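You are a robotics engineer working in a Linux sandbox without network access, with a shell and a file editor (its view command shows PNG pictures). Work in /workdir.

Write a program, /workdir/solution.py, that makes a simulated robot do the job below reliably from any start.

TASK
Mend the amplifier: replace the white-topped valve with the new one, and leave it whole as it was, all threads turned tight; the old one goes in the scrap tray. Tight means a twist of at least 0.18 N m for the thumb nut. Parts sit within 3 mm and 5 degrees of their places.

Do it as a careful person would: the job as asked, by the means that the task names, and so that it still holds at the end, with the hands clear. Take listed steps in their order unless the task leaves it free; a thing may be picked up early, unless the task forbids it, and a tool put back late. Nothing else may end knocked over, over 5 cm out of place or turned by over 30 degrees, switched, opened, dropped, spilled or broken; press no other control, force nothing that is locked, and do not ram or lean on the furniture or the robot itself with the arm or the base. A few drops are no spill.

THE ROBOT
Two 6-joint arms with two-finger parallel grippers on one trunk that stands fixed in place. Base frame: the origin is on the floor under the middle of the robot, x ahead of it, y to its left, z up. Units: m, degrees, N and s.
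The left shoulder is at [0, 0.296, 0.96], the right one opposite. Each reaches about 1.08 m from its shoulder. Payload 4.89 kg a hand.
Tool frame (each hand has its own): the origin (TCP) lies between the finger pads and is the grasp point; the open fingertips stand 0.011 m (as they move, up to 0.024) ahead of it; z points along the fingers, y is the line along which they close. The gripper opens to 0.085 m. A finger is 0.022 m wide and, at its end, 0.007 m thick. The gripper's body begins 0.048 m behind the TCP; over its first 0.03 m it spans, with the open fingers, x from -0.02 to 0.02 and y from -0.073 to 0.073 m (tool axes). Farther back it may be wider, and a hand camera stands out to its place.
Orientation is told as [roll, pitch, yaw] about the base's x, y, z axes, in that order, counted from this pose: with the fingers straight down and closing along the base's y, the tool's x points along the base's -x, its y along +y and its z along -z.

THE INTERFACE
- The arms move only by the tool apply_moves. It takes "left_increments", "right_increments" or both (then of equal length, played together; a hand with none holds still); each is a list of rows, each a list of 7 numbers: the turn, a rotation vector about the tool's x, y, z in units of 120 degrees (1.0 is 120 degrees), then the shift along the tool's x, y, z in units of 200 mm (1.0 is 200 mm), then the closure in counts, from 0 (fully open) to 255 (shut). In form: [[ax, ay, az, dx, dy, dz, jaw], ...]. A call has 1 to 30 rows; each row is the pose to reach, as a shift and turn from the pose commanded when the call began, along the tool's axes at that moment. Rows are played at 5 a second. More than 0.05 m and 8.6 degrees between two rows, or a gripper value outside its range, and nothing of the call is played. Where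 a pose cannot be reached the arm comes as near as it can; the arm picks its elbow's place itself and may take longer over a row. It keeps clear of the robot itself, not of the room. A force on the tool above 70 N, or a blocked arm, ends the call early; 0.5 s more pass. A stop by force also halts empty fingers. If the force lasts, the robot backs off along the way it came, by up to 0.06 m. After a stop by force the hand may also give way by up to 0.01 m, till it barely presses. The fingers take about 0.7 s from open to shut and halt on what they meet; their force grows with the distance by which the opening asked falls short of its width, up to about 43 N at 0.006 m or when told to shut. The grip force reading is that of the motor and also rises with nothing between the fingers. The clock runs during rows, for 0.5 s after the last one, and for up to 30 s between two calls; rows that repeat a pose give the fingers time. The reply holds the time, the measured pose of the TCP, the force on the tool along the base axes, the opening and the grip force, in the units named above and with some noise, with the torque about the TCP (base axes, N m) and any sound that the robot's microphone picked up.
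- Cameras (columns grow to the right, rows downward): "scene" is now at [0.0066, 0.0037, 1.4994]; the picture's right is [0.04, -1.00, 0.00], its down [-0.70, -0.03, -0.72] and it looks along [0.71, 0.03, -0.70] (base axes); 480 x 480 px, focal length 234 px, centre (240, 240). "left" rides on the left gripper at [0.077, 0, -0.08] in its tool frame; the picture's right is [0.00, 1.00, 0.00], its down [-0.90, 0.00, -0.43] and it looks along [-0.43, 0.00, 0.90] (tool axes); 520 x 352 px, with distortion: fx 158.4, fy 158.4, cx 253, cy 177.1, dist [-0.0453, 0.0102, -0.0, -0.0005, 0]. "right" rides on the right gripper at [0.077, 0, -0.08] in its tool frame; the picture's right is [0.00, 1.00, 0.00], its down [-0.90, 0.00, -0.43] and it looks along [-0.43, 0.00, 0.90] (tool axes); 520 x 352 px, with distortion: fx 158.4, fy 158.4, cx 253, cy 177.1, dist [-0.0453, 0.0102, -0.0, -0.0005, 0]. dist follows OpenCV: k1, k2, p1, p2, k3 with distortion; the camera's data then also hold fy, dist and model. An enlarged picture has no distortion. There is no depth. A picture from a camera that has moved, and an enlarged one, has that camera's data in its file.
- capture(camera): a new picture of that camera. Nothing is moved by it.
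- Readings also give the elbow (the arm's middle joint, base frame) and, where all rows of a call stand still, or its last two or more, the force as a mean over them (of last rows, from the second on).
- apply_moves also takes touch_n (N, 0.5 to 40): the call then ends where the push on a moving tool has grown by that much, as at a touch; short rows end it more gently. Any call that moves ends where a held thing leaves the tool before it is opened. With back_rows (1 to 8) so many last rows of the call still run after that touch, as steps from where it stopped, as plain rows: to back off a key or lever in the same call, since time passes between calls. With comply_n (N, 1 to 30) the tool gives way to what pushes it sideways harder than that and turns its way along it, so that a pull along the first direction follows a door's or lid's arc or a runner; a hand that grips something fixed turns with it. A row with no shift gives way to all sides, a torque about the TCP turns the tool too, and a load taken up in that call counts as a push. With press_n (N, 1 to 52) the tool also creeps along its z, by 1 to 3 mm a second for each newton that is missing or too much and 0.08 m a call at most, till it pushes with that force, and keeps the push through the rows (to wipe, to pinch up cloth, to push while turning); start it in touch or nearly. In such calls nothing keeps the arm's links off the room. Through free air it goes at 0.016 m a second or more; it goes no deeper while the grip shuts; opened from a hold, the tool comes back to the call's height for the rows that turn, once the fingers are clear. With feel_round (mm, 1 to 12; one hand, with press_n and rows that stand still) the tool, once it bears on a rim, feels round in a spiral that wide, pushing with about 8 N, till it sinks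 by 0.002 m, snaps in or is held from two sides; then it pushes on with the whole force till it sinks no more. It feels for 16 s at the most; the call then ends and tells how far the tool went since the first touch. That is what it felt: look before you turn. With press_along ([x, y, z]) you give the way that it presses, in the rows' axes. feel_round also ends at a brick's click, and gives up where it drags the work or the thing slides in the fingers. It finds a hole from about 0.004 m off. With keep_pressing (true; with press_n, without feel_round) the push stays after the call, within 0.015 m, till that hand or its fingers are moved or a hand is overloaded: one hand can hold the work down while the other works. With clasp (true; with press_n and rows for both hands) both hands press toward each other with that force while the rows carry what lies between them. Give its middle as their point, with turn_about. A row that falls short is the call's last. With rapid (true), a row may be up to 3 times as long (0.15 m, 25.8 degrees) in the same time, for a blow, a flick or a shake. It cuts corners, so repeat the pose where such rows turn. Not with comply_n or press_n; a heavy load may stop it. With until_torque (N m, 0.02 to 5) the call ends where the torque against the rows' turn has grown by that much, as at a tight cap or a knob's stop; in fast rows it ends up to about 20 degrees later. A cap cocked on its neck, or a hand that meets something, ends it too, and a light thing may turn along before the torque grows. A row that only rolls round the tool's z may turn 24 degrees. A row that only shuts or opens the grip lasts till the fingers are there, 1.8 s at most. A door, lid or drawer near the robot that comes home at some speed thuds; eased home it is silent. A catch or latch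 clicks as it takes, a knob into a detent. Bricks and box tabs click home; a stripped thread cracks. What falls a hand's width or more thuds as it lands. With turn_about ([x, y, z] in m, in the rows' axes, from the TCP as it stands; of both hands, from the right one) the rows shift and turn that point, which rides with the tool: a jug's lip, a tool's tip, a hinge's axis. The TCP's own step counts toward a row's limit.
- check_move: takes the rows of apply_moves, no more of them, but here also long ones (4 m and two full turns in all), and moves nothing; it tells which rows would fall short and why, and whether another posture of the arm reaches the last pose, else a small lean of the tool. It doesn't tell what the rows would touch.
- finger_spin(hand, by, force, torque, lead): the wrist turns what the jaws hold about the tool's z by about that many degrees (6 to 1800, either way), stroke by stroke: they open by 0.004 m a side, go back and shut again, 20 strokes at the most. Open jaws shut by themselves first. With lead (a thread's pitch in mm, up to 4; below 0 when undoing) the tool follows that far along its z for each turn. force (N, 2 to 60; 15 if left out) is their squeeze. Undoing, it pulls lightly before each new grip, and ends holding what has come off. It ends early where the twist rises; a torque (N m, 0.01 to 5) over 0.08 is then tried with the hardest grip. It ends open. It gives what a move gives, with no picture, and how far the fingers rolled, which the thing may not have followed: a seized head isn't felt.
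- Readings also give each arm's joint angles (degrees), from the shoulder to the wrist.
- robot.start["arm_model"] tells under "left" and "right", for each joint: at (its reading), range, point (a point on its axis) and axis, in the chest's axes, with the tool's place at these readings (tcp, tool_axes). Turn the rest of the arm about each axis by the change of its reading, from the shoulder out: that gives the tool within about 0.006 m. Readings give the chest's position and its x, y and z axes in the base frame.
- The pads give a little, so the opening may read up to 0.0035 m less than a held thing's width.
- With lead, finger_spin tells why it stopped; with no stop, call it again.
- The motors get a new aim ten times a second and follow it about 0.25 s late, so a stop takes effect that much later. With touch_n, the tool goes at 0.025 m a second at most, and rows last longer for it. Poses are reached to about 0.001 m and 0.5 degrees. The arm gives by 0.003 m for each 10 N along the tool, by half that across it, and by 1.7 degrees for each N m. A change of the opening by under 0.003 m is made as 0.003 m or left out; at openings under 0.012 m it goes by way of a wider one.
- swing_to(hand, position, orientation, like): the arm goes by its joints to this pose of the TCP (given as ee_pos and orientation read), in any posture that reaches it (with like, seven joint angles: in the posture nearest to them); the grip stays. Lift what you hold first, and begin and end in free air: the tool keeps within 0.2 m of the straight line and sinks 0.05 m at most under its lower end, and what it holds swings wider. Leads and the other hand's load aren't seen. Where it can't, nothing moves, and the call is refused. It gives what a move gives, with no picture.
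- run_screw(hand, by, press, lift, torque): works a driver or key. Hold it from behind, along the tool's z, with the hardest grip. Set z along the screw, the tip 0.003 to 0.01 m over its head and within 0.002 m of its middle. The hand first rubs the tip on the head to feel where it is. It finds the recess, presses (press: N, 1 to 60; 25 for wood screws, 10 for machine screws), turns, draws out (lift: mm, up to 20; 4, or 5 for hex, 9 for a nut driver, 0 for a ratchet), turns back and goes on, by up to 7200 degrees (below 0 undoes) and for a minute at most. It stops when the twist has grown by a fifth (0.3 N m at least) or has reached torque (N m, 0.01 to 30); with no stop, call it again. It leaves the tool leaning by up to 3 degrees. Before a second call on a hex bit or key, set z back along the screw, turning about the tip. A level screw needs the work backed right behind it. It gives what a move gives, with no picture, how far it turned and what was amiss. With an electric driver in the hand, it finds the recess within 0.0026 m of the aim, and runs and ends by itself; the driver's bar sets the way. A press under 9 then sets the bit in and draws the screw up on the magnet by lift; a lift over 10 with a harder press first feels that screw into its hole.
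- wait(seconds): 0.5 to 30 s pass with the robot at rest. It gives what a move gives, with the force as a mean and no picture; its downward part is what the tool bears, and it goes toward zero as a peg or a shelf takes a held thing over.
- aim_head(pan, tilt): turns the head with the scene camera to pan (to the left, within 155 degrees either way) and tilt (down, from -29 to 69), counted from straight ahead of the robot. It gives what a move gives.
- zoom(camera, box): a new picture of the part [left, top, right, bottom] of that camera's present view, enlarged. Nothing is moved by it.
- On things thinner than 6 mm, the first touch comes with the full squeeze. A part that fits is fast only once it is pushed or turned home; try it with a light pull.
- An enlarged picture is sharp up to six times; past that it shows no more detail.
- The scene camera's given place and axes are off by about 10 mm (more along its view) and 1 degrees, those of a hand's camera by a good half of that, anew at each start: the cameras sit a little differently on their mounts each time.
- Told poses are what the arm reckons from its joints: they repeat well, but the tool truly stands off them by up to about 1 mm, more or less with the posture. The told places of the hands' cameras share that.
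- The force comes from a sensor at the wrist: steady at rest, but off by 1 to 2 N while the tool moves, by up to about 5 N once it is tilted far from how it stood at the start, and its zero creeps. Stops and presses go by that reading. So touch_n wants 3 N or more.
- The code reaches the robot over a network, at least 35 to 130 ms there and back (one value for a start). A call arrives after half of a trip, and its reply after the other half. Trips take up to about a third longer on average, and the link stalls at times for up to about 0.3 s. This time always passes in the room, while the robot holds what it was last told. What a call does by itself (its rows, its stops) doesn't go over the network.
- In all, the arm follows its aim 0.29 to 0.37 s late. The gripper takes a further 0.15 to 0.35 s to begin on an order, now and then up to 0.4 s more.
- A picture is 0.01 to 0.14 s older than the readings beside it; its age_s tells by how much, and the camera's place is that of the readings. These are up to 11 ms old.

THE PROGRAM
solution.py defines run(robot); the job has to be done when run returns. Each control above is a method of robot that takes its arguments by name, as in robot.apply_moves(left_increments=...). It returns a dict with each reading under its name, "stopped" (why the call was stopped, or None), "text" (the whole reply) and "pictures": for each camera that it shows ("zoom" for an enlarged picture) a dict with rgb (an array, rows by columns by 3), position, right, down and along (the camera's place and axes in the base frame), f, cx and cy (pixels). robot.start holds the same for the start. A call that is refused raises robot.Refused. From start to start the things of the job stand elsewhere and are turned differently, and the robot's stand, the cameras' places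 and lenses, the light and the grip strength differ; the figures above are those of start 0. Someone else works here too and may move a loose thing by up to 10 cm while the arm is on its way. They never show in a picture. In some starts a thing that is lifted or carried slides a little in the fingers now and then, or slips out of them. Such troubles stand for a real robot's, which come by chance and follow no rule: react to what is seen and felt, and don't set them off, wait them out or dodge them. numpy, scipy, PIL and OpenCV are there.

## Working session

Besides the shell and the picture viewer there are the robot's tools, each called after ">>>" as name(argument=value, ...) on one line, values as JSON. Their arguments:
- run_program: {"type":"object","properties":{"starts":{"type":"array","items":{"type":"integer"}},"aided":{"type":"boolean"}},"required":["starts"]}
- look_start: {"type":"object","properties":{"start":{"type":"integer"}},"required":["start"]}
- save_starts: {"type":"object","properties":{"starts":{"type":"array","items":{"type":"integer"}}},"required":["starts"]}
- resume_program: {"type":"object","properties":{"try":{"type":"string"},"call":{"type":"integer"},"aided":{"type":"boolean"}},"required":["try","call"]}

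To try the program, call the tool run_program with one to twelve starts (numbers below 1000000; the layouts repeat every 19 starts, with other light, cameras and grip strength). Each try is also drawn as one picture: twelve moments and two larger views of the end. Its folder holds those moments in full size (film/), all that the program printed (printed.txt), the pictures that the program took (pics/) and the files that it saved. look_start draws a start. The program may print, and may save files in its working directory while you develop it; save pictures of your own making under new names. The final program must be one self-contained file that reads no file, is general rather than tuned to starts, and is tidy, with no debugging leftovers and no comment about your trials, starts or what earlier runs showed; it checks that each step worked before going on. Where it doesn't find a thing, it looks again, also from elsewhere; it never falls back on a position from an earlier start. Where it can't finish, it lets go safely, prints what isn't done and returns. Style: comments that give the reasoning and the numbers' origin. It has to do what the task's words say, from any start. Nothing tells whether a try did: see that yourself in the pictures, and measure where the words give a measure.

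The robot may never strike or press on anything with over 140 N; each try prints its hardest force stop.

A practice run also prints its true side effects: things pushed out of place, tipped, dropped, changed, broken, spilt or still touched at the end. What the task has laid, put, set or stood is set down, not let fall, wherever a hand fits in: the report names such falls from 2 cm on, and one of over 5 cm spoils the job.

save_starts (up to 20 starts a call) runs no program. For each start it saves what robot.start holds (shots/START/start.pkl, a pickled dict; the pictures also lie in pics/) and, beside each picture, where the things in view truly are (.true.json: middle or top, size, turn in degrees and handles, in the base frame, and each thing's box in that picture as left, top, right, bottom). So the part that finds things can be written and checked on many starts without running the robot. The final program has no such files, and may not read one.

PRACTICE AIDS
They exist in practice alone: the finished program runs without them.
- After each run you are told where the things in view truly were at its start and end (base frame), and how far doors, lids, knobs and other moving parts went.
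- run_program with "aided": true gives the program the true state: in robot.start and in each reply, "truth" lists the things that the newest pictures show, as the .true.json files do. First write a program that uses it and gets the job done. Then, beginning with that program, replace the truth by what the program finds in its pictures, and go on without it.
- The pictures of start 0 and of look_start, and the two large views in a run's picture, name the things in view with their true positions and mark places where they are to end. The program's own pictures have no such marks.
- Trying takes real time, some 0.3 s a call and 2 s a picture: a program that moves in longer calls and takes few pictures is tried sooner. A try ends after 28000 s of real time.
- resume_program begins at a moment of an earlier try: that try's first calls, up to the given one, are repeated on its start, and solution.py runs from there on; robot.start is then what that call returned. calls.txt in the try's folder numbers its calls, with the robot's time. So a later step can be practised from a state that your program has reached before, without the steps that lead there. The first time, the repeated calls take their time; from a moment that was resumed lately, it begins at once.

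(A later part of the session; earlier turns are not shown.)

>>> run_program(starts=[1,4,7], aided=true)

```text
start 1: the program ran to its end; ended at 339 s after 215 calls; force stops 0; side effects: none; picture: runs/013_start1/film.png
truly, at the start (base frame, m): guitar amplifier middle [0.633, -0.173, 0.926], turned -93.0 degrees; valve cage middle [0.612, -0.172, 0.948], turned -93.0 degrees; brown output valve middle [0.61, -0.214, 0.934], turned -93.0 degrees; new valve middle [0.606, 0.125, 0.904], turned -72.0 degrees; thumb nut middle [0.612, -0.172, 0.998], turned -93.0 degrees; white-topped valve middle [0.614, -0.129, 0.937], turned -93.0 degrees; scrap top [0.623, 0.242, 0.854], turned -84.0 degrees
truly, at the end (base frame, m): guitar amplifier middle [0.633, -0.173, 0.926], turned -93.0 degrees; valve cage middle [0.612, -0.171, 0.948], turned -93.0 degrees; brown output valve middle [0.61, -0.215, 0.934], turned -93.0 degrees; new valve middle [0.614, -0.129, 0.937], turned -93.0 degrees; thumb nut middle [0.612, -0.172, 1.0], turned 12.0 degrees; white-topped valve middle [0.619, 0.242, 0.87], turned 95.0 degrees; scrap top [0.623, 0.242, 0.854], turned -84.0 degrees; tuner power key middle [0.836, -0.215, 0.875], slid to -0.0 (shut 0.0, open 0.002); guitar pick middle [0.809, -0.275, 0.857], turned -70.0 degrees; guitar tuner middle [0.85, -0.18, 0.865], turned -90.0 degrees; guitar pick middle [0.839, -0.306, 0.857], turned -30.0 degrees; valve holder middle [0.606, 0.125, 0.861], turned -72.0 degrees; offcut dish middle [0.855, 0.02, 0.871], turned -90.0 degrees; scrap tray middle [0.623, 0.242, 0.865], turned -84.0 degrees
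truly, parts that move: tuner power key slides from 0 (shut) to 2 (open) mm: -0 at the start, -0 to -0 on the way, -0 at the end; low e string tuning key turns from -3600 (shut) to 1080 (open) degrees: 0 at the start, 0 to 0 on the way, 0 at the end; a string tuning key turns from -3600 (shut) to 1080 (open) degrees: 0 at the start, 0 to 0 on the way, 0 at the end; d string tuning key turns from -3600 (shut) to 1080 (open) degrees: 0 at the start, 0 to 0 on the way, 0 at the end
F [-0.2, -0.6, -0.2] T [0.06, -0.04, -0.01] gap 0.0252 18.0
turned   313.8 r [0.6114, -0.1708, 1.0154] [0.0, 0.0, -143.8] F [0.1, -0.8, 3.9] T [0.11, -0.02, 0.04] gap 0.0244 17.3
shut     319.9 r [0.6114, -0.171, 1.0154] [-0.1, 0.3, 166.6] F [-0.4, -0.4, 3.3] T [0.04, -0.06, -0.01] gap 0.0252 16.9
  >> ['stopped in row 3 (right hand): the torque grew by the amount asked; the commanded pose is now the measured one']
turned   321.4 r [0.6114, -0.1713, 1.0154] [0.0, 0.2, 112.8] F [0.2, -1.0, 0.9] T [0.12, -0.06, -0.04] gap 0.0241 14.6
regrip   325.1 r [0.6111, -0.1712, 1.0155] [0.0, 0.2, 71.4] F [-0.8, -0.1, 0.4] T [0.05, 0.05, -0.02] gap 0.0241 17.9
tighten  326.0 r [0.6111, -0.1712, 1.0155] [0.0, 0.2, 68.6] F [-0.4, -0.7, 0.3] T [0.11, -0.03, 0.0] gap 0.0241 17.7
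tighten  326.8 r [0.6111, -0.1712, 1.0155] [0.0, 0.2, 65.5] F [-0.2, -1.2, 0.4] T [0.17, -0.03, 0.0] gap 0.0241 18.0
tighten  327.7 r [0.611, -0.1712, 1.0155] [0.0, 0.2, 62.6] F [-0.2, -0.8, 0.3] T [0.11, -0.04, 0.01] gap 0.0241 17.6
tighten  328.5 r [0.611, -0.1712, 1.0155] [0.0, 0.2, 59.5] F [-0.2, 0.3, 0.0] T [-0.05, -0.03, 0.0] gap 0.0241 18.0
tighten  329.3 r [0.611, -0.1712, 1.0154] [0.0, 0.2, 56.7] F [-0.1, 0.0, 0.1] T [-0.01, -0.01, 0.0] gap 0.0241 17.9
tighten  330.2 r [0.611, -0.1712, 1.0154] [0.0, 0.2, 53.7] F [0.1, -0.4, 0.3] T [0.07, 0.01, 0.0] gap 0.0241 17.7
tighten  331.0 r [0.611, -0.1712, 1.0154] [0.0, 0.2, 50.5] F [-0.1, -1.3, -0.6] T [0.18, -0.02, 0.02] gap 0.0241 17.2
tighten  331.9 r [0.611, -0.1711, 1.0154] [0.0, 0.2, 47.6] F [0.0, -0.3, 0.3] T [0.06, -0.01, 0.01] gap 0.0241 17.8
tighten  332.7 r [0.611, -0.1711, 1.0154] [0.0, 0.2, 44.8] F [0.0, -0.1, -0.5] T [0.01, 0.0, 0.02] gap 0.0241 18.0
tighten  333.5 r [0.6109, -0.1711, 1.0154] [0.0, 0.2, 41.6] F [0.3, -0.9, -0.2] T [0.15, 0.04, 0.0] gap 0.0241 17.7
tighten  334.4 r [0.6109, -0.1711, 1.0154] [0.0, 0.2, 38.4] F [0.8, -0.2, 0.0] T [0.07, 0.11, 0.01] gap 0.0241 18.1
tighten  335.2 r [0.6109, -0.1711, 1.0154] [0.0, 0.2, 35.8] F [0.0, -0.5, -0.1] T [0.08, 0.01, 0.01] gap 0.0241 17.4
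{'name': 'thumb nut', 'centre': [0.612, -0.172, 1.0], 'size': [0.026, 0.026, 0.014], 'yaw': 12.0, 'tilt': 0, 'foot_top_z': [0.993, 1.007]}
{'valve cage': ([0.612, -0.171, 0.948], -93.0, 0), 'brown output valve': ([0.61, -0.215, 0.934], -93.0, 0), 'new valve': ([0.614, -0.129, 0.937], -93.0, 0), 'thumb nut': ([0.612, -0.172, 1.0], 12.0, 0), 'white-topped valve': ([0.619, 0.242, 0.87], 95.0, 91), 'valve holder': ([0.606, 0.125, 0.861], -72.0, 0)}

start 4: the program crashed; ended at 182 s after 114 calls; force stops 0; side effects: va failed is still touched; picture: runs/013_start4/film.png
truly, at the start (base frame, m): guitar amplifier middle [0.65, 0.373, 0.926], turned -49.0 degrees; valve cage middle [0.634, 0.359, 0.948], turned -49.0 degrees; brown output valve middle [0.663, 0.327, 0.934], turned -49.0 degrees; new valve middle [0.497, 0.485, 0.904], turned -47.0 degrees; thumb nut middle [0.634, 0.359, 0.998], turned -49.0 degrees; white-topped valve middle [0.606, 0.392, 0.937], turned -49.0 degrees; scrap top [0.283, 0.646, 0.854], turned -35.0 degrees; valve holder middle [0.497, 0.485, 0.861], turned -47.0 degrees; scrap tray middle [0.283, 0.646, 0.865], turned -35.0 degrees
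truly, at the end (base frame, m): guitar amplifier middle [0.65, 0.373, 0.926], turned -49.0 degrees; valve cage middle [0.843, 0.137, 0.893], turned -52.0 degrees; brown output valve middle [0.663, 0.327, 0.934], turned -49.0 degrees; new valve middle [0.497, 0.485, 0.904], turned -47.0 degrees; thumb nut middle [0.781, 0.219, 0.857], turned -83.0 degrees; white-topped valve middle [0.606, 0.391, 0.967], turned -49.0 degrees; valve holder middle [0.497, 0.485, 0.861], turned -47.0 degrees; tuner power key middle [0.814, 0.439, 0.875], slid to -0.0 (shut 0.0, open 0.002); guitar tuner middle [0.799, 0.474, 0.865], turned -45.0 degrees; wire offcut middle [0.661, 0.619, 0.867], turned -35.0 degrees; offcut dish middle [0.661, 0.619, 0.871], turned -45.0 degrees; guitar pick middle [0.838, 0.377, 0.857], turned -25.0 degrees; wire offcut middle [0.668, 0.627, 0.867], turned -25.0 degrees; guitar pick middle [0.881, 0.377, 0.857], turned 15.0 degrees; a string tuning key middle [0.664, 0.706, 0.872], turned to 0.0 degrees (shut -3600.0, open 1080.0); d string tuning key middle [0.636, 0.734, 0.872], turned to 0.0 degrees (shut -3600.0, open 1080.0)
truly, parts that move: a string tuning key turns from -3600 (shut) to 1080 (open) degrees: 0 at the start, 0 to 0 on the way, 0 at the end; tuner power key slides from 0 (shut) to 2 (open) mm: -0 at the start, -0 to -0 on the way, -0 at the end; d string tuning key turns from -3600 (shut) to 1080 (open) degrees: 0 at the start, 0 to 0 on the way, 0 at the end
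, 0.04, 0.04] gap 0.0239 25.7
turned   113.3 l [0.6338, 0.3594, 1.0219] [-0.3, -0.2, 162.4] F [0.0, 3.8, -0.2] T [-0.1, 0.0, 0.01] gap 0.0239 25.5
pull     114.3 l [0.6339, 0.3596, 1.0231] [-0.3, -0.3, 162.4] F [-1.1, 4.1, -2.0] T [-0.13, 0.07, 0.01] gap 0.0239 25.6
open     119.9 l [0.6341, 0.3589, 1.0224] [-0.4, 0.0, -147.8] F [0.1, 0.9, -0.3] T [-0.12, 0.02, 0.01] gap 0.036 0.1
shut     122.1 l [0.6339, 0.3591, 1.0224] [0.1, 0.0, -147.7] F [0.0, 0.9, -0.6] T [-0.06, 0.07, 0.01] gap 0.0239 25.9
turned   125.7 l [0.6338, 0.3595, 1.0232] [-0.1, -0.1, 162.6] F [-0.7, 2.3, 0.0] T [0.07, 0.18, 0.01] gap 0.0239 25.5
pull     126.8 l [0.634, 0.3592, 1.0245] [-0.2, -0.2, 162.7] F [-0.8, 2.4, -0.7] T [0.04, 0.17, 0.0] gap 0.0239 26.1
nut down 134.7 l [0.7804, 0.2195, 0.8753] [-0.1, 0.0, 162.4] F [-0.1, 1.1, -0.1] T [-0.16, 0.02, 0.02] gap 0.0239 25.8
{'name': 'thumb nut', 'centre': [0.781, 0.219, 0.857], 'size': [0.026, 0.026, 0.014], 'yaw': -83.0, 'tilt': 0, 'foot_top_z': [0.85, 0.864]}
cage grip 147.9 l [0.6351, 0.3588, 0.9927] [0.2, 0.0, 131.0] F [0.1, 0.4, -0.1] T [-0.1, 0.02, 0.01] gap 0.056 43.5
SHORT [8.54651995e-01 1.25306403e-01 9.55000000e-01 1.28000000e+02
 0.00000000e+00] [  0.8435   0.1373   1.1053 128.2     -0.4   ]
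cage down 158.1 l [0.8436, 0.1375, 1.0763] [-0.3, 0.3, 128.2] F [0.6, 1.3, -2.0] T [-0.19, 0.1, 0.04] gap 0.056 43.8
  >> ['heard: thud']
SHORT [  0.8436   0.1375   1.12   128.2      0.    ] [  0.8416   0.1382   1.1079 128.2     -0.3   ]
{'name': 'valve cage', 'centre': [0.843, 0.137, 0.893], 'size': [0.156, 0.056, 0.086], 'yaw': -52.0, 'tilt': 0, 'foot_top_z': [0.85, 0.936]}
at old   177.8 l [0.6016, 0.3896, 0.9628] [-0.1, -35.1, 25.9] F [1.5, 0.5, 0.0] T [-0.06, 0.16, 0.02] gap 0.0445 0.1
grip     179.3 l [0.6015, 0.3898, 0.9629] [-0.1, -35.1, 25.9] F [1.4, 0.2, 0.0] T [-0.03, 0.18, 0.03] gap 0.0292 37.8
  >> ['heard: pop']
pulled   182.0 l [0.6018, 0.3898, 0.9927] [-0.1, -35.1, 25.9] F [1.0, 0.9, -0.3] T [-0.12, 0.13, -0.04] gap 0.0292 37.4
tray yaw 55.0 []
Traceback (most recent call last):
  File "solution.py", line 271, in run
    try: job(g)
         ~~~^^^
  File "solution.py", line 194, in job
    print('tray yaw',ty,cands); ly=cands[0]
                                   ~~~~~^^^
IndexError: list index out of range

start 7: the program ran to its end; ended at 352 s after 216 calls; force stops 0; side effects: none; picture: runs/013_start7/film.png
truly, at the start (base frame, m): guitar amplifier middle [0.731, -0.193, 0.926], turned -120.0 degrees; valve cage middle [0.713, -0.182, 0.948], turned -120.0 degrees; brown output valve middle [0.692, -0.22, 0.934], turned -120.0 degrees; new valve middle [0.801, 0.091, 0.904], turned -100.0 degrees; thumb nut middle [0.713, -0.182, 0.998], turned -120.0 degrees; white-topped valve middle [0.735, -0.145, 0.937], turned -120.0 degrees; scrap top [0.762, 0.239, 0.854], turned -63.0 degrees
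truly, at the end (base frame, m): guitar amplifier middle [0.731, -0.193, 0.926], turned -120.0 degrees; valve cage middle [0.713, -0.181, 0.948], turned -120.0 degrees; brown output valve middle [0.692, -0.22, 0.934], turned -120.0 degrees; new valve middle [0.734, -0.145, 0.937], turned -120.0 degrees; thumb nut middle [0.713, -0.182, 1.002], turned -147.0 degrees; white-topped valve middle [0.759, 0.239, 0.87], turned 116.0 degrees; scrap top [0.762, 0.239, 0.854], turned -63.0 degrees; tuner power key middle [0.936, -0.265, 0.875], slid to -0.0 (shut 0.0, open 0.002); guitar tuner middle [0.95, -0.23, 0.865], turned -90.0 degrees; guitar pick middle [0.909, -0.326, 0.857], turned -70.0 degrees; offcut dish middle [0.955, -0.03, 0.871], turned -90.0 degrees; valve holder middle [0.801, 0.091, 0.861], turned -100.0 degrees; guitar pick middle [0.939, -0.356, 0.857], turned -30.0 degrees
truly, parts that move: tuner power key slides from 0 (shut) to 2 (open) mm: -0 at the start, -0 to -0 on the way, -0 at the end; a string tuning key turns from -3600 (shut) to 1080 (open) degrees: 0 at the start, 0 to 0 on the way, 0 at the end; low e string tuning key turns from -3600 (shut) to 1080 (open) degrees: 0 at the start, 0 to 0 on the way, 0 at the end; d string tuning key turns from -3600 (shut) to 1080 (open) degrees: 0 at the start, 0 to 0 on the way, 0 at the end
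0.0241 18.3
turned   324.6 r [0.713, -0.1813, 1.0159] [-0.2, -0.1, -145.8] F [-0.4, 0.8, -0.3] T [-0.11, -0.06, -0.01] gap 0.0241 18.1
shut     330.5 r [0.7131, -0.1814, 1.0157] [0.0, 0.0, 164.2] F [-0.1, 0.8, 0.1] T [-0.18, 0.02, 0.01] gap 0.0248 17.6
  >> ['stopped in row 6 (right hand): the torque grew by the amount asked; the commanded pose is now the measured one']
turned   332.7 r [0.7128, -0.1814, 1.0156] [-0.1, 0.0, 44.2] F [0.2, -0.3, 0.3] T [0.05, 0.05, -0.07] gap 0.0241 17.8
regrip   337.2 r [0.7129, -0.1814, 1.0158] [-0.1, 0.0, 69.1] F [-0.2, 0.7, -0.7] T [-0.1, -0.01, -0.03] gap 0.0257 32.2
tighten  338.1 r [0.7128, -0.1814, 1.0158] [-0.1, 0.0, 66.3] F [0.2, 0.0, -0.9] T [-0.01, 0.04, -0.01] gap 0.0257 32.9
tighten  339.0 r [0.7128, -0.1814, 1.0158] [-0.1, 0.0, 63.0] F [0.5, -0.2, -0.4] T [0.02, 0.08, 0.01] gap 0.0257 32.4
tighten  339.9 r [0.7128, -0.1814, 1.0158] [-0.1, 0.0, 60.0] F [-0.4, 0.2, -0.8] T [-0.02, -0.05, -0.01] gap 0.0257 32.3
tighten  340.9 r [0.7128, -0.1814, 1.0158] [-0.1, -0.1, 57.3] F [-0.4, -0.6, -0.4] T [0.07, -0.04, -0.01] gap 0.0257 32.4
tighten  341.8 r [0.7128, -0.1814, 1.0157] [-0.1, -0.1, 54.4] F [0.2, -0.2, 0.6] T [0.03, 0.06, 0.0] gap 0.0257 32.6
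tighten  342.7 r [0.7128, -0.1813, 1.0157] [-0.1, -0.1, 51.2] F [-0.5, 0.2, 0.4] T [-0.02, -0.07, 0.0] gap 0.0257 32.1
tighten  343.6 r [0.7128, -0.1813, 1.0157] [-0.1, -0.1, 48.3] F [-0.3, -0.3, 0.3] T [0.04, -0.04, -0.02] gap 0.0257 33.0
tighten  344.5 r [0.7128, -0.1813, 1.0157] [-0.1, -0.1, 45.3] F [-0.6, -0.4, 0.4] T [0.05, -0.07, 0.01] gap 0.0257 32.2
tighten  345.5 r [0.7128, -0.1813, 1.0157] [-0.1, -0.1, 42.3] F [0.1, -0.3, 0.3] T [0.04, 0.04, 0.0] gap 0.0257 32.0
tighten  346.4 r [0.7128, -0.1813, 1.0157] [-0.1, -0.1, 39.4] F [-0.4, 0.0, 0.2] T [0.02, -0.05, 0.0] gap 0.0257 32.9
tighten  347.3 r [0.7128, -0.1813, 1.0157] [-0.1, -0.1, 36.1] F [-0.2, 0.1, 0.0] T [0.02, -0.01, 0.01] gap 0.0257 32.6
tighten  348.2 r [0.7128, -0.1813, 1.0157] [0.0, -0.1, 33.1] F [-0.1, 0.1, 0.2] T [-0.01, 0.0, 0.0] gap 0.0257 32.7
{'name': 'thumb nut', 'centre': [0.713, -0.182, 1.002], 'size': [0.026, 0.026, 0.014], 'yaw': -147.0, 'tilt': 0, 'foot_top_z': [0.995, 1.009]}
{'valve cage': ([0.713, -0.181, 0.948], -120.0, 0), 'brown output valve': ([0.692, -0.22, 0.934], -120.0, 0), 'new valve': ([0.734, -0.145, 0.937], -120.0, 0), 'thumb nut': ([0.713, -0.182, 1.002], -147.0, 0), 'white-topped valve': ([0.759, 0.239, 0.87], 116.0, 91), 'valve holder': ([0.801, 0.091, 0.861], -100.0, 0)}
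```

```bash
cd /workdir; ls runs runs/013*
```

```text
runs:
002_start1
003_start0
004_start0
005_start0
006_start0
007_start0
008_start0
009_start0
010_start0
011_start0
012_start0
013_start1
013_start4
013_start7

runs/013_start1:
calls.txt
film
film.png
log.pkl
pics
printed.txt
solution.py

runs/013_start4:
calls.txt
film
film.png
log.pkl
pics
printed.txt
solution.py

runs/013_start7:
calls.txt
film
film.png
log.pkl
pics
printed.txt
solution.py
```

```bash
cd /workdir; ls; cat aided1.py
```

```text
aided1.py
ex1.py
ex2.py
ex3.py
ex4.py
ex5.py
ex6.py
ex7.py
ex8.py
ex9.py
lib0.py
lib1.py
mont.py
pics
reach.py
runs
shots
solution.py
start0
v
import numpy as np, cv2, pickle
from scipy.spatial.transform import Rotation as Rot
R0=np.diag([-1.,1,-1]); JO=[0,1,3,4,5,6]
def rot_of(o): return Rot.from_euler('xyz',o,degrees=True).as_matrix()@R0
def down(yaw,lean=0): return rot_of([0,-lean,yaw])
def rotv(v): return cv2.Rodrigues(np.asarray(v,float))[0]
def logr(R): return Rot.from_matrix(R).as_rotvec()
def wrap(a): return (a+180)%360-180
def head(yaw): return np.array([np.cos(np.radians(yaw)),np.sin(np.radians(yaw)),0])
Z=np.array([0,0,1.])
class Lost(Exception): pass
LOG=[]
class Arm:
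    def __init__(s,rig,h):
        s.rig=rig; s.h=h; start=rig.last; m=start['arm_model'][h]
        o=np.array(start['chest position']); A=np.array(start['chest axes']).T
        s.at=np.radians(m['at'])[JO]; s.lim=np.radians(m['range'])[JO]
        s.pt=np.array(m['point'])[JO]@A.T+o; ax=np.array(m['axis'])[JO]@A.T; s.ax=ax/np.linalg.norm(ax,axis=1)[:,None]
        s.p0=s.p; s.R0=s.R; s.jaw=0; s.yaw=s.get('orientation')[2]
    def get(s,k): return np.array(s.rig.last[s.h+'_'+k],float)
    @property
    def p(s): return s.get('ee_pos')
    @property
    def R(s): return rot_of(s.get('orientation'))
    @property
    def q(s): return np.radians(s.get('joint angles'))[JO]
    @property
    def gap(s): return float(s.get('finger_gap'))
    @property
    def pose(s):
        o=s.get('orientation'); return np.r_[s.p,s.yaw+wrap(o[2]-s.yaw),-o[1]]
    def fk(s,q):
        R=np.eye(3); t=np.zeros(3); P=[];A=[]
        for pt,ax,d in zip(s.pt,s.ax,q-s.at):
            P.append(R@pt+t); A.append(R@ax)
            Q=rotv(ax*d); t=t+R@(pt-Q@pt); R=R@Q
        return R@s.p0+t,R@s.R0,np.array(P),np.array(A)
    def ik(s,p,R,q):
        for _ in range(40):
            pp,RR,P,A=s.fk(q)
            e=np.r_[p-pp,0.3*cv2.Rodrigues(R@RR.T)[0].ravel()]
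            if np.abs(e).max()<3e-4: return q
            J=np.c_[np.cross(A,pp-P),0.3*A].T
            d=np.linalg.solve(J.T@J+1e-4*np.eye(6),J.T@e)
            q=np.clip(q+d*min(1,0.4/np.abs(d).max()),s.lim[:,0],s.lim[:,1])
        return None
    def reach(s,pose):
        q=s.at; a=np.r_[s.p0,0,0]
        for t in (.25,.5,.75,1):
            c=a+(np.array(pose)-a)*t
            q=s.ik(c[:3],down(c[3],c[4]),q)
            if q is None: return False
        return np.degrees(q[2])>25
    def play(s,rows,**k):
        r=s.rig.call('apply_moves',**{s.h+'_increments':[[float(x) for x in q] for q in rows]},**k)
        return r
    def go(s,*poses,step=0.04,astep=8,**k):
        path=[]; a=s.pose
        for b in poses:
            b=np.array(b,float); d=b-a
            n=int(max(1,np.ceil(np.linalg.norm(d[:3])/step),np.ceil(np.hypot(d[3],d[4])/astep)))
            path+=[a+d*i/n for i in range(1,n+1)]; a=b
        while path:
            p0,Ra,y0=s.p,s.R,s.pose[3]; part=[]
            while path and len(part)<30 and abs(path[0][3]-y0)<150: part.append(path.pop(0))
            r=s.play([[*(np.degrees(logr(Ra.T@down(c[3],c[4])))/120),*(Ra.T@(c[:3]-p0)/0.2),s.jaw] for c in part],**k)
            s.yaw=part[-1][3] if not r['stopped'] else (y0+part[-1][3])/2
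            if r['stopped']: return r
        if np.linalg.norm(s.p-a[:3])>0.004: print('SHORT',a,s.pose)
        return r
    def shift(s,d,n=1,hold=0,**k):
        d=s.R.T@np.array(d,float)/0.2
        return s.play([[0,0,0,*(d*min(i,n)/n),s.jaw] for i in range(1,n+hold+1)],**k)
    def grip(s,gap):
        s.jaw=float(np.clip((0.0853-gap)/0.000336,0,255)); return s.play([[0,0,0,0,0,0,s.jaw]])
    def spin(s,deg,dz=0,rate=23.5,**k):
        n=int(np.ceil(abs(deg)/rate)); q0=s.q[5]; y0=s.pose[3]
        r=s.play([[0,0,deg*i/n/120,0,0,dz*i/n/0.2,s.jaw] for i in range(1,n+1)],**k)
        s.yaw=y0+np.degrees(s.q[5]-q0)*s.ax[5][2]
        return r
    def press(s,n,rows=10,**k):
        return s.shift([0,0,0],hold=rows-1,press_n=n,press_along=[float(x) for x in s.R.T@-Z],**k)
    def st(s,tag=''):
        r=s.rig.last;h=s.h
        print(f'{tag:8s}',r['time_s'],h[0],r[h+'_ee_pos'],r[h+'_orientation'],'F',r[h+'_ft_force'],'T',r[h+'_ft_torque'],'gap',r[h+'_finger_gap'],r[h+'_gripper_force'])
    def zoom(s,tag,pt=None,half=None,box=None):
        if box is None:
            C=s.p+s.R@[0.077,0,-0.08]; M=s.R@np.array([[0,1,0],[-.903,0,-.43],[-.43,0,.903]]).T
            v=M.T@(np.array(pt)-C); u=np.array([253,177])+158.4*v[:2]/v[2]; w=max(158.4*half/v[2],30)
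            box=[u[0]-w*1.477,u[1]-w,u[0]+w*1.477,u[1]+w]
            box=[max(box[0],0),max(box[1],0),min(box[2],520),min(box[3],352)]
        return s.rig.zoom(s.h,box,tag)
class Rig:
    def __init__(s,robot):
        s.robot=robot; s.last=robot.start; s.T={}; s.note(robot.start)
        s.L=Arm(s,'left'); s.Rr=Arm(s,'right')
    def note(s,r):
        for t in r.get('truth',[]): s.T[t['name']]=t
    def call(s,name,**k):
        r=getattr(s.robot,name)(**k)
        if 'left_ee_pos' in r: s.last=r
        s.note(r)
        extra=[l[:110] for l in r['text'].split('\n') if not l.startswith(('time_s','left','right','chest','head')) and 'as much as was asked' not in l]
        if extra and name=='apply_moves': print('  >>',extra)
        return r
    def zoom(s,cam,box,tag):
        r=s.call('zoom',camera=cam,box=[int(round(x)) for x in box]) if box is not None else s.call('capture',camera=cam)
        pic=dict(list(r['pictures'].values())[0]); pic['rgb']=cv2.imencode('.png',pic['rgb'])[1]
        LOG.append(dict(tag=tag,cam=cam,pic=pic,read={k:v for k,v in s.last.items() if k not in('pictures','truth','text','arm_model')},truth=dict(s.T),box=box))
        return r
    def where(s,n):
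        t=s.T[n]; return np.array(t.get('centre',t.get('top'))),t['yaw']+90,t.get('tilt',0)
    def scene(s,tag,pt,half):
        p=s.robot.start['pictures']['scene']; v=np.array([p['right'],p['down'],p['along']])@(np.array(pt)-p['position'])
        u=240+p['f']*v[:2]/v[2]; w=max(p['f']*half/v[2],40)
        return s.zoom('scene',np.clip([u[0]-w,u[1]-w,u[0]+w,u[1]+w],0,480),tag)
def held(a,w):
    if a.gap<w-0.004: raise Lost()
def vp(pt,yaw,lean): return np.r_[np.array(pt)-0.01*down(yaw,lean)[:,2],yaw,lean]
FB=[150,190,360,332]
def job(g):
    rest={'left':[0.40,0.38,1.22,0,0],'right':[0.40,-0.50,1.22,0,0]}
    c,ay,_=g.where('thumb nut'); f=head(ay); l=head(ay+90); post=np.r_[c[:2],0]
    g.scene('scene_all',c+0.12*l-0.1*Z,0.42)
    for a in (g.L,g.Rr): a.go(rest[a.h])
    N=g.Rr if g.Rr.reach([*c[:2],1.12,ay,0]) else g.L; V=g.L
    print('hand',N.h)
    mid=post+0.02*f+0.93*Z
    for k,dy in enumerate((-70,0,90)):
        N.go([*c[:2],1.12,ay+dy,0]); N.zoom(f'amp{k}',mid,0.11)
        if k==1: N.zoom('fingers',box=FB); g.zoom(N.h,None,'wide')
    N.go([*(post-0.12*f+1.07*Z),ay,35]); N.zoom('amp3',mid,0.10)
    bench=np.round(np.degrees(np.arctan2(*(g.where('scrap')[0]-c)[1::-1]))-90); by=38 if ay>35 else 0
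    nutpark=post+0.03*head(by)-0.20*head(by+90); cagepark=post+0.03*head(by)-0.32*head(by+90)
    N.go([*cagepark[:2],1.12,by,0]); g.zoom(N.h,None,'bench'); N.zoom('fingers_wood',box=FB)
    # nut off
    c,ay,_=g.where('thumb nut'); post=np.r_[c[:2],0]
    N.grip(0.042); N.go([*c[:2],1.12,ay,0],[*c[:2],1.05,ay,0]); N.zoom('nut_hover',c,0.05)
    c,ay,_=g.where('thumb nut'); post=np.r_[c[:2],0]; f=head(ay); l=head(ay+90)
    N.go([*c[:2],1.025,ay,0]); N.go([*c[:2],1.005,ay,0],step=0.002,touch_n=3); N.st('cage top'); N.shift([0,0,0.003])
    N.zoom('nut_at',c,0.035)
    N.spin(155+np.degrees(N.q[5])*N.ax[5][2])
    for i in range(14):
        N.st('open'); N.grip(0.018); N.st('shut')
        if i==0:
            for j in range(5): N.spin(-4); N.st('loosen')
            N.spin(-290,dz=-0.0008)
        else: N.spin(-310,dz=-0.00086)
        N.st('turned'); F0=N.get('ft_force')[2]
        N.shift([0,0,0.002],hold=1); N.st('pull')
        if N.get('ft_force')[2]>F0-1.5 and N.get('ft_force')[2]>-2: break
        N.shift([0,0,-0.002]); N.grip(0.036); N.spin(310)
    def nut_to(a,yaw):
        N.go([*N.p[:2],1.05,N.pose[3],0],[*a[:2],1.05,yaw,0],step=0.02,astep=8)
    try:
        N.shift([0,0,0.012],n=2); N.zoom('nut_held',N.p+N.R@[0,0,0.015],0.035); held(N,0.026)
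        y=N.pose[3]; N.go([*(post-0.11*l)[:2],1.04,y,0],[*nutpark[:2],1.0,y,0],[*nutpark[:2],0.89,y,0],step=0.02); held(N,0.026)
        N.shift([0,0,-0.025],n=12,touch_n=3); N.st('nut down'); held(N,0.026); N.grip(0.042)
    except Lost: print('LOST nut'); N.grip(0.042)
    N.shift([0,0,0.06],n=2); N.zoom('nut_parked',N.p*[1,1,0]+0.86*Z,0.06); print(g.T['thumb nut'])
    N.go([*N.p[:2],1.08,N.pose[3],0])
    # cage off
    def take_cage():
        cc,cy,tilt=g.where('valve cage'); 
        N.grip(0.08); N.go([*N.p[:2],1.09,N.pose[3],0],[*cc[:2],1.09,cy+90,0],[*cc[:2],cc[2]+0.12,cy+90,0]); N.zoom('cage_hover',cc+0.04*Z,0.075)
        cc,cy,tilt=g.where('valve cage')
        if tilt>5: print('cage tilted',g.T['valve cage']); raise SystemExit
        N.go([*cc[:2],cc[2]+0.075,cy+90,0]); N.go([*cc[:2],cc[2]+0.045,cy+90,0],step=0.005,touch_n=6); N.grip(0.048); N.st('cage grip')
        N.zoom('cage_grip',box=[130,130,380,300]); return cc,cy
    try:
        cc,cy=take_cage()
        N.go([*cc[:2],1.105,cy+90,0],step=0.015); held(N,0.056); N.zoom('cage_up',box=[130,130,380,300])
        N.go([*cagepark[:2],1.105,by+90,0],[*cagepark[:2],0.955,by+90,0],step=0.02); held(N,0.056)
        N.shift([0,0,-0.03],n=15,touch_n=3); N.st('cage down'); held(N,0.056)
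    except Lost: print('LOST cage')
    N.grip(0.08); N.go([*N.p[:2],1.12,N.pose[3],0]); N.zoom('cage_parked',N.p*[1,1,0]+0.9*Z,0.13); print(g.T['valve cage'])
    N.go(rest[N.h]); g.scene('scene_open',c-0.1*Z,0.42)
    # old valve
    w,ay,_=g.where('white-topped valve'); f=head(ay); mid=post+0.92*Z
    for k,(dy,ln) in enumerate(((-60,35),(20,35),(-15,20))):
        P=np.r_[mid+0.15*Z-0.10*head(ay+dy),ay+dy,ln]
        if V.reach(P): V.go(P); V.zoom(f'open{k}',mid,0.10)
    V.zoom('fingersV',box=FB)
    w,ay,_=g.where('white-topped valve'); y=ay-15; G=vp(w+0.018*Z,y,35); z=down(y,35)[:,2]
    V.grip(0.044); V.go(G-np.r_[0.06*z,0,0]); V.zoom('old_hover',w,0.06)
    V.go(G-np.r_[0.03*z,0,0]); V.go(G,step=0.005,touch_n=5); V.st('at old'); V.grip(0.022); V.st('grip')
    V.zoom('old_grip',w-0.01*Z,0.05)
    V.shift([0,0,0.03],n=10); V.st('pulled'); V.zoom('old_held',w+0.015*Z,0.05)
    t,ty,_=g.where('scrap'); ty=wrap(ty); 
    try:
        held(V,0.03)
        ly=ty-180 if ty>-5 else max(ty,-25)-180+0 if ty>-20 else ty+180-15
        cands=[yy for yy in (ty-180,ty+180,ty-165,ty+165,ty-155,ty+155) if V.reach(vp([*(t+0.02*head(yy))[:2],0.87],yy,-52)) and V.reach(vp([*(t+0.02*head(yy))[:2],1.0],yy,-52))]
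        print('tray yaw',ty,cands); ly=cands[0]
        A=V.pose; A[2]=1.05; B=vp([*(t+0.02*head(ly))[:2],1.0],ly,-52); M=(A+B)/2; M[2]=1.07; M[4]=0
        V.go(A,M,B,step=0.02); held(V,0.03); V.zoom('tray_held',t,0.10); g.scene('scene_tray',t,0.2)
        t,ty,_=g.where('scrap'); B=vp([*(t+0.02*head(ly))[:2],0.89],ly,-52); V.go(B,step=0.02); held(V,0.03)
        V.shift([0,0,-0.03],n=15,touch_n=3); V.st('in tray'); held(V,0.03)
    except Lost: print('LOST old')
    V.grip(0.042); V.shift([0,0,0.1],n=4); V.zoom('tray_after',t,0.09); print(g.T['white-topped valve'])
    n,ny,_=g.where('new valve'); y=ny-15; z=down(y,35)[:,2]; G=vp(n+0.018*Z,y,35)
    A=V.pose; A[2]=1.08; B=G-np.r_[0.10*z,0,0]; M=B.copy(); M[2]=1.08
    V.go(A,M,B); V.zoom('new_far',n,0.13)
    for attempt in range(3):
      try:
        n,ny,tilt=g.where('new valve')
        if tilt>5 or n[2]>0.91: print('new valve astray',g.T['new valve']); raise SystemExit
        y=ny-15; z=down(y,35)[:,2]; G=vp(n+0.018*Z,y,35)
        V.grip(0.05); V.go(G-np.r_[0.06*z,0,0]); V.zoom('new_hover',n,0.06)
        if np.linalg.norm(g.where('new valve')[0]-n)>0.002: print('MOVED new'); continue
        V.go(G-np.r_[0.03*z,0,0]); V.go(G,step=0.005,touch_n=5); V.grip(0.022); V.st('grip new')
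        V.shift([0,0,0.03],n=5); held(V,0.03); V.zoom('new_held',n+0.015*Z,0.05)
        A=V.pose; A[2]=1.0; S=vp(w+0.018*Z,ay-15,35); B=S.copy(); B[2]=1.0
        V.go(A,B,step=0.02); held(V,0.03); V.zoom('new_over',w,0.06)
        for k in range(4):
            n,ny,tilt=g.where('new valve'); P=V.pose; P[:3]+=w+0.018*Z-n; P[3]+=ay-ny
            V.go(P,step=0.01); V.zoom('new_above',w-0.015*Z,0.04); V.st('above'); print(g.T['new valve']); held(V,0.03)
            n,ny,tilt=g.where('new valve')
            if np.linalg.norm((n-w)[:2])<0.0015 and abs(ny-ay)<2: break
        V.shift([0,0,-0.02],n=12,touch_n=4); V.st('touch')
        r=V.press(24,rows=14); V.st('pressed'); V.zoom('new_in',w-0.015*Z,0.04); print(g.T['new valve'])
        break
      except Lost:
        print('LOST new'); V.grip(0.05); P=V.pose; P[2]=1.08; V.go(P); g.zoom(V.h,None,'lost_new'); print(g.T['new valve'])
    V.shift([0,0,0.003]); V.grip(0.044); V.shift(-0.07*V.R[:,2],n=4); V.zoom('new_done',w,0.06)
    P=V.pose; P[2]=1.15; V.go(P,rest[V.h])
    # cage on
    N.go([*c[:2],1.10,ay+90,0]); N.zoom('open_top',mid,0.10)
    for attempt in range(4):
      try:
        cc,cy=take_cage()
        N.go([*cc[:2],1.11,cy+90,0],[*c[:2],1.11,ay+90,0],step=0.02); held(N,0.056); N.zoom('cage_over',box=[130,130,380,300])
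        for zc in (0.975,):
            cc,cy,tilt=g.where('valve cage'); P=N.pose; P[:3]+=[c[0]-cc[0],c[1]-cc[1],zc-cc[2]]; P[3]+=ay-cy
            N.go(P,step=0.008,touch_n=5); held(N,0.056); N.zoom('cage_low',box=[150,150,360,292]); print(g.T['valve cage'])
        N.shift([0,0,-0.035],n=15,touch_n=4); N.st('touch'); N.press(8); N.st('pressed'); N.zoom('cage_in',box=[150,150,360,292]); print(g.T['valve cage'])
        N.shift([0,0,0.002]); N.grip(0.08); N.go([*N.p[:2],1.09,N.pose[3],0]); N.zoom('cage_done',c,0.08); print(g.T['valve cage'])
        break
      except Lost: print('LOST cage'); N.grip(0.08); N.go([*N.p[:2],1.12,N.pose[3],0]); g.zoom(N.h,None,'lost_cage'); print(g.T['valve cage'])
    for attempt in range(4):
      try:
        n,_,tilt=g.where('thumb nut'); N.grip(0.045)
        N.go([*N.p[:2],1.08,N.pose[3],0],[*n[:2],1.08,ay,0],[*n[:2],n[2]+0.07,ay,0]); N.zoom('nut_hover2',n,0.05)
        n,_,tilt=g.where('thumb nut')
        if 10<tilt<170 or n[2]<0.8: print('nut astray',g.T['thumb nut']); raise SystemExit
        N.go([*n[:2],n[2]+0.028,ay,0],step=0.02); N.shift([0,0,-0.02],n=10,touch_n=3); N.shift([0,0,0.003]); N.grip(0.018); N.zoom('nut_grip2',n,0.035)
        N.go([*n[:2],1.04,ay,0],[*c[:2],1.04,ay,0],step=0.02); held(N,0.026); N.zoom('nut_over',c+0.015*Z,0.035)
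        n,_,tilt=g.where('thumb nut'); P=N.pose; P[:3]+=[c[0]-n[0],c[1]-n[1],1.013-n[2]]; N.go(P,step=0.005); N.st('above'); held(N,0.026)
        N.shift([0,0,-0.012],n=10,touch_n=3); N.st('touch'); N.zoom('nut_touch',c+0.01*Z,0.035); print(g.T['thumb nut'])
        N.press(4,rows=6); N.st('press')
        N.spin(-155+np.degrees(N.q[5])*N.ax[5][2],press_n=4); N.st('back'); N.zoom('nut_back',c+0.01*Z,0.035); print(g.T['thumb nut'])
        N.spin(310,press_n=4,until_torque=0.15); N.st('fwd'); N.zoom('nut_fwd',c+0.01*Z,0.035); print(g.T['thumb nut'])
        N.shift([0,0,0.003],hold=2); N.st('pull')
        if N.get('ft_force')[2]>-2:
            print('not caught'); N.press(8,rows=3,feel_round=3); N.st('felt'); print(g.last['text'][-300:])
            N.spin(-310,press_n=4); N.spin(310,press_n=4,until_torque=0.15); N.st('fwd'); N.shift([0,0,0.003],hold=2); N.st('pull')
            if N.get('ft_force')[2]>-2: raise SystemExit
        N.shift([0,0,-0.0015]); break
      except Lost: print('LOST nut'); N.grip(0.045); N.go([*N.p[:2],1.10,N.pose[3],0]); g.zoom(N.h,None,'lost_nut'); print(g.T['thumb nut'])
    for i in range(12):
        N.grip(0.036); N.spin(-310); N.grip(0.022); N.st('shut')
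        r=N.spin(310,dz=0.00086,until_torque=0.1); N.st('turned')
        if r['stopped']: break
    N.grip(0.036); N.spin(np.degrees(N.q[5])*N.ax[5][2]-60); N.grip(0.018); N.st('regrip')
    for i in range(12):
        N.spin(3); N.st('tighten')
        if abs(N.get('ft_torque')[2])>0.35: break
    N.grip(0.045); N.shift([0,0,0.04],n=2); N.zoom('nut_done',c,0.05); print(g.T['thumb nut']); N.go([*N.p[:2],1.15,N.pose[3],0])
def run(robot):
    g=Rig(robot)
    try: job(g)
    except SystemExit: print('GAVE UP')
    finally:
        pickle.dump(LOG,open('log.pkl','wb'))
    print({k:(v.get('centre'),v['yaw'],v.get('tilt')) for k,v in g.T.items() if 'valve' in k or 'nut' in k})
```

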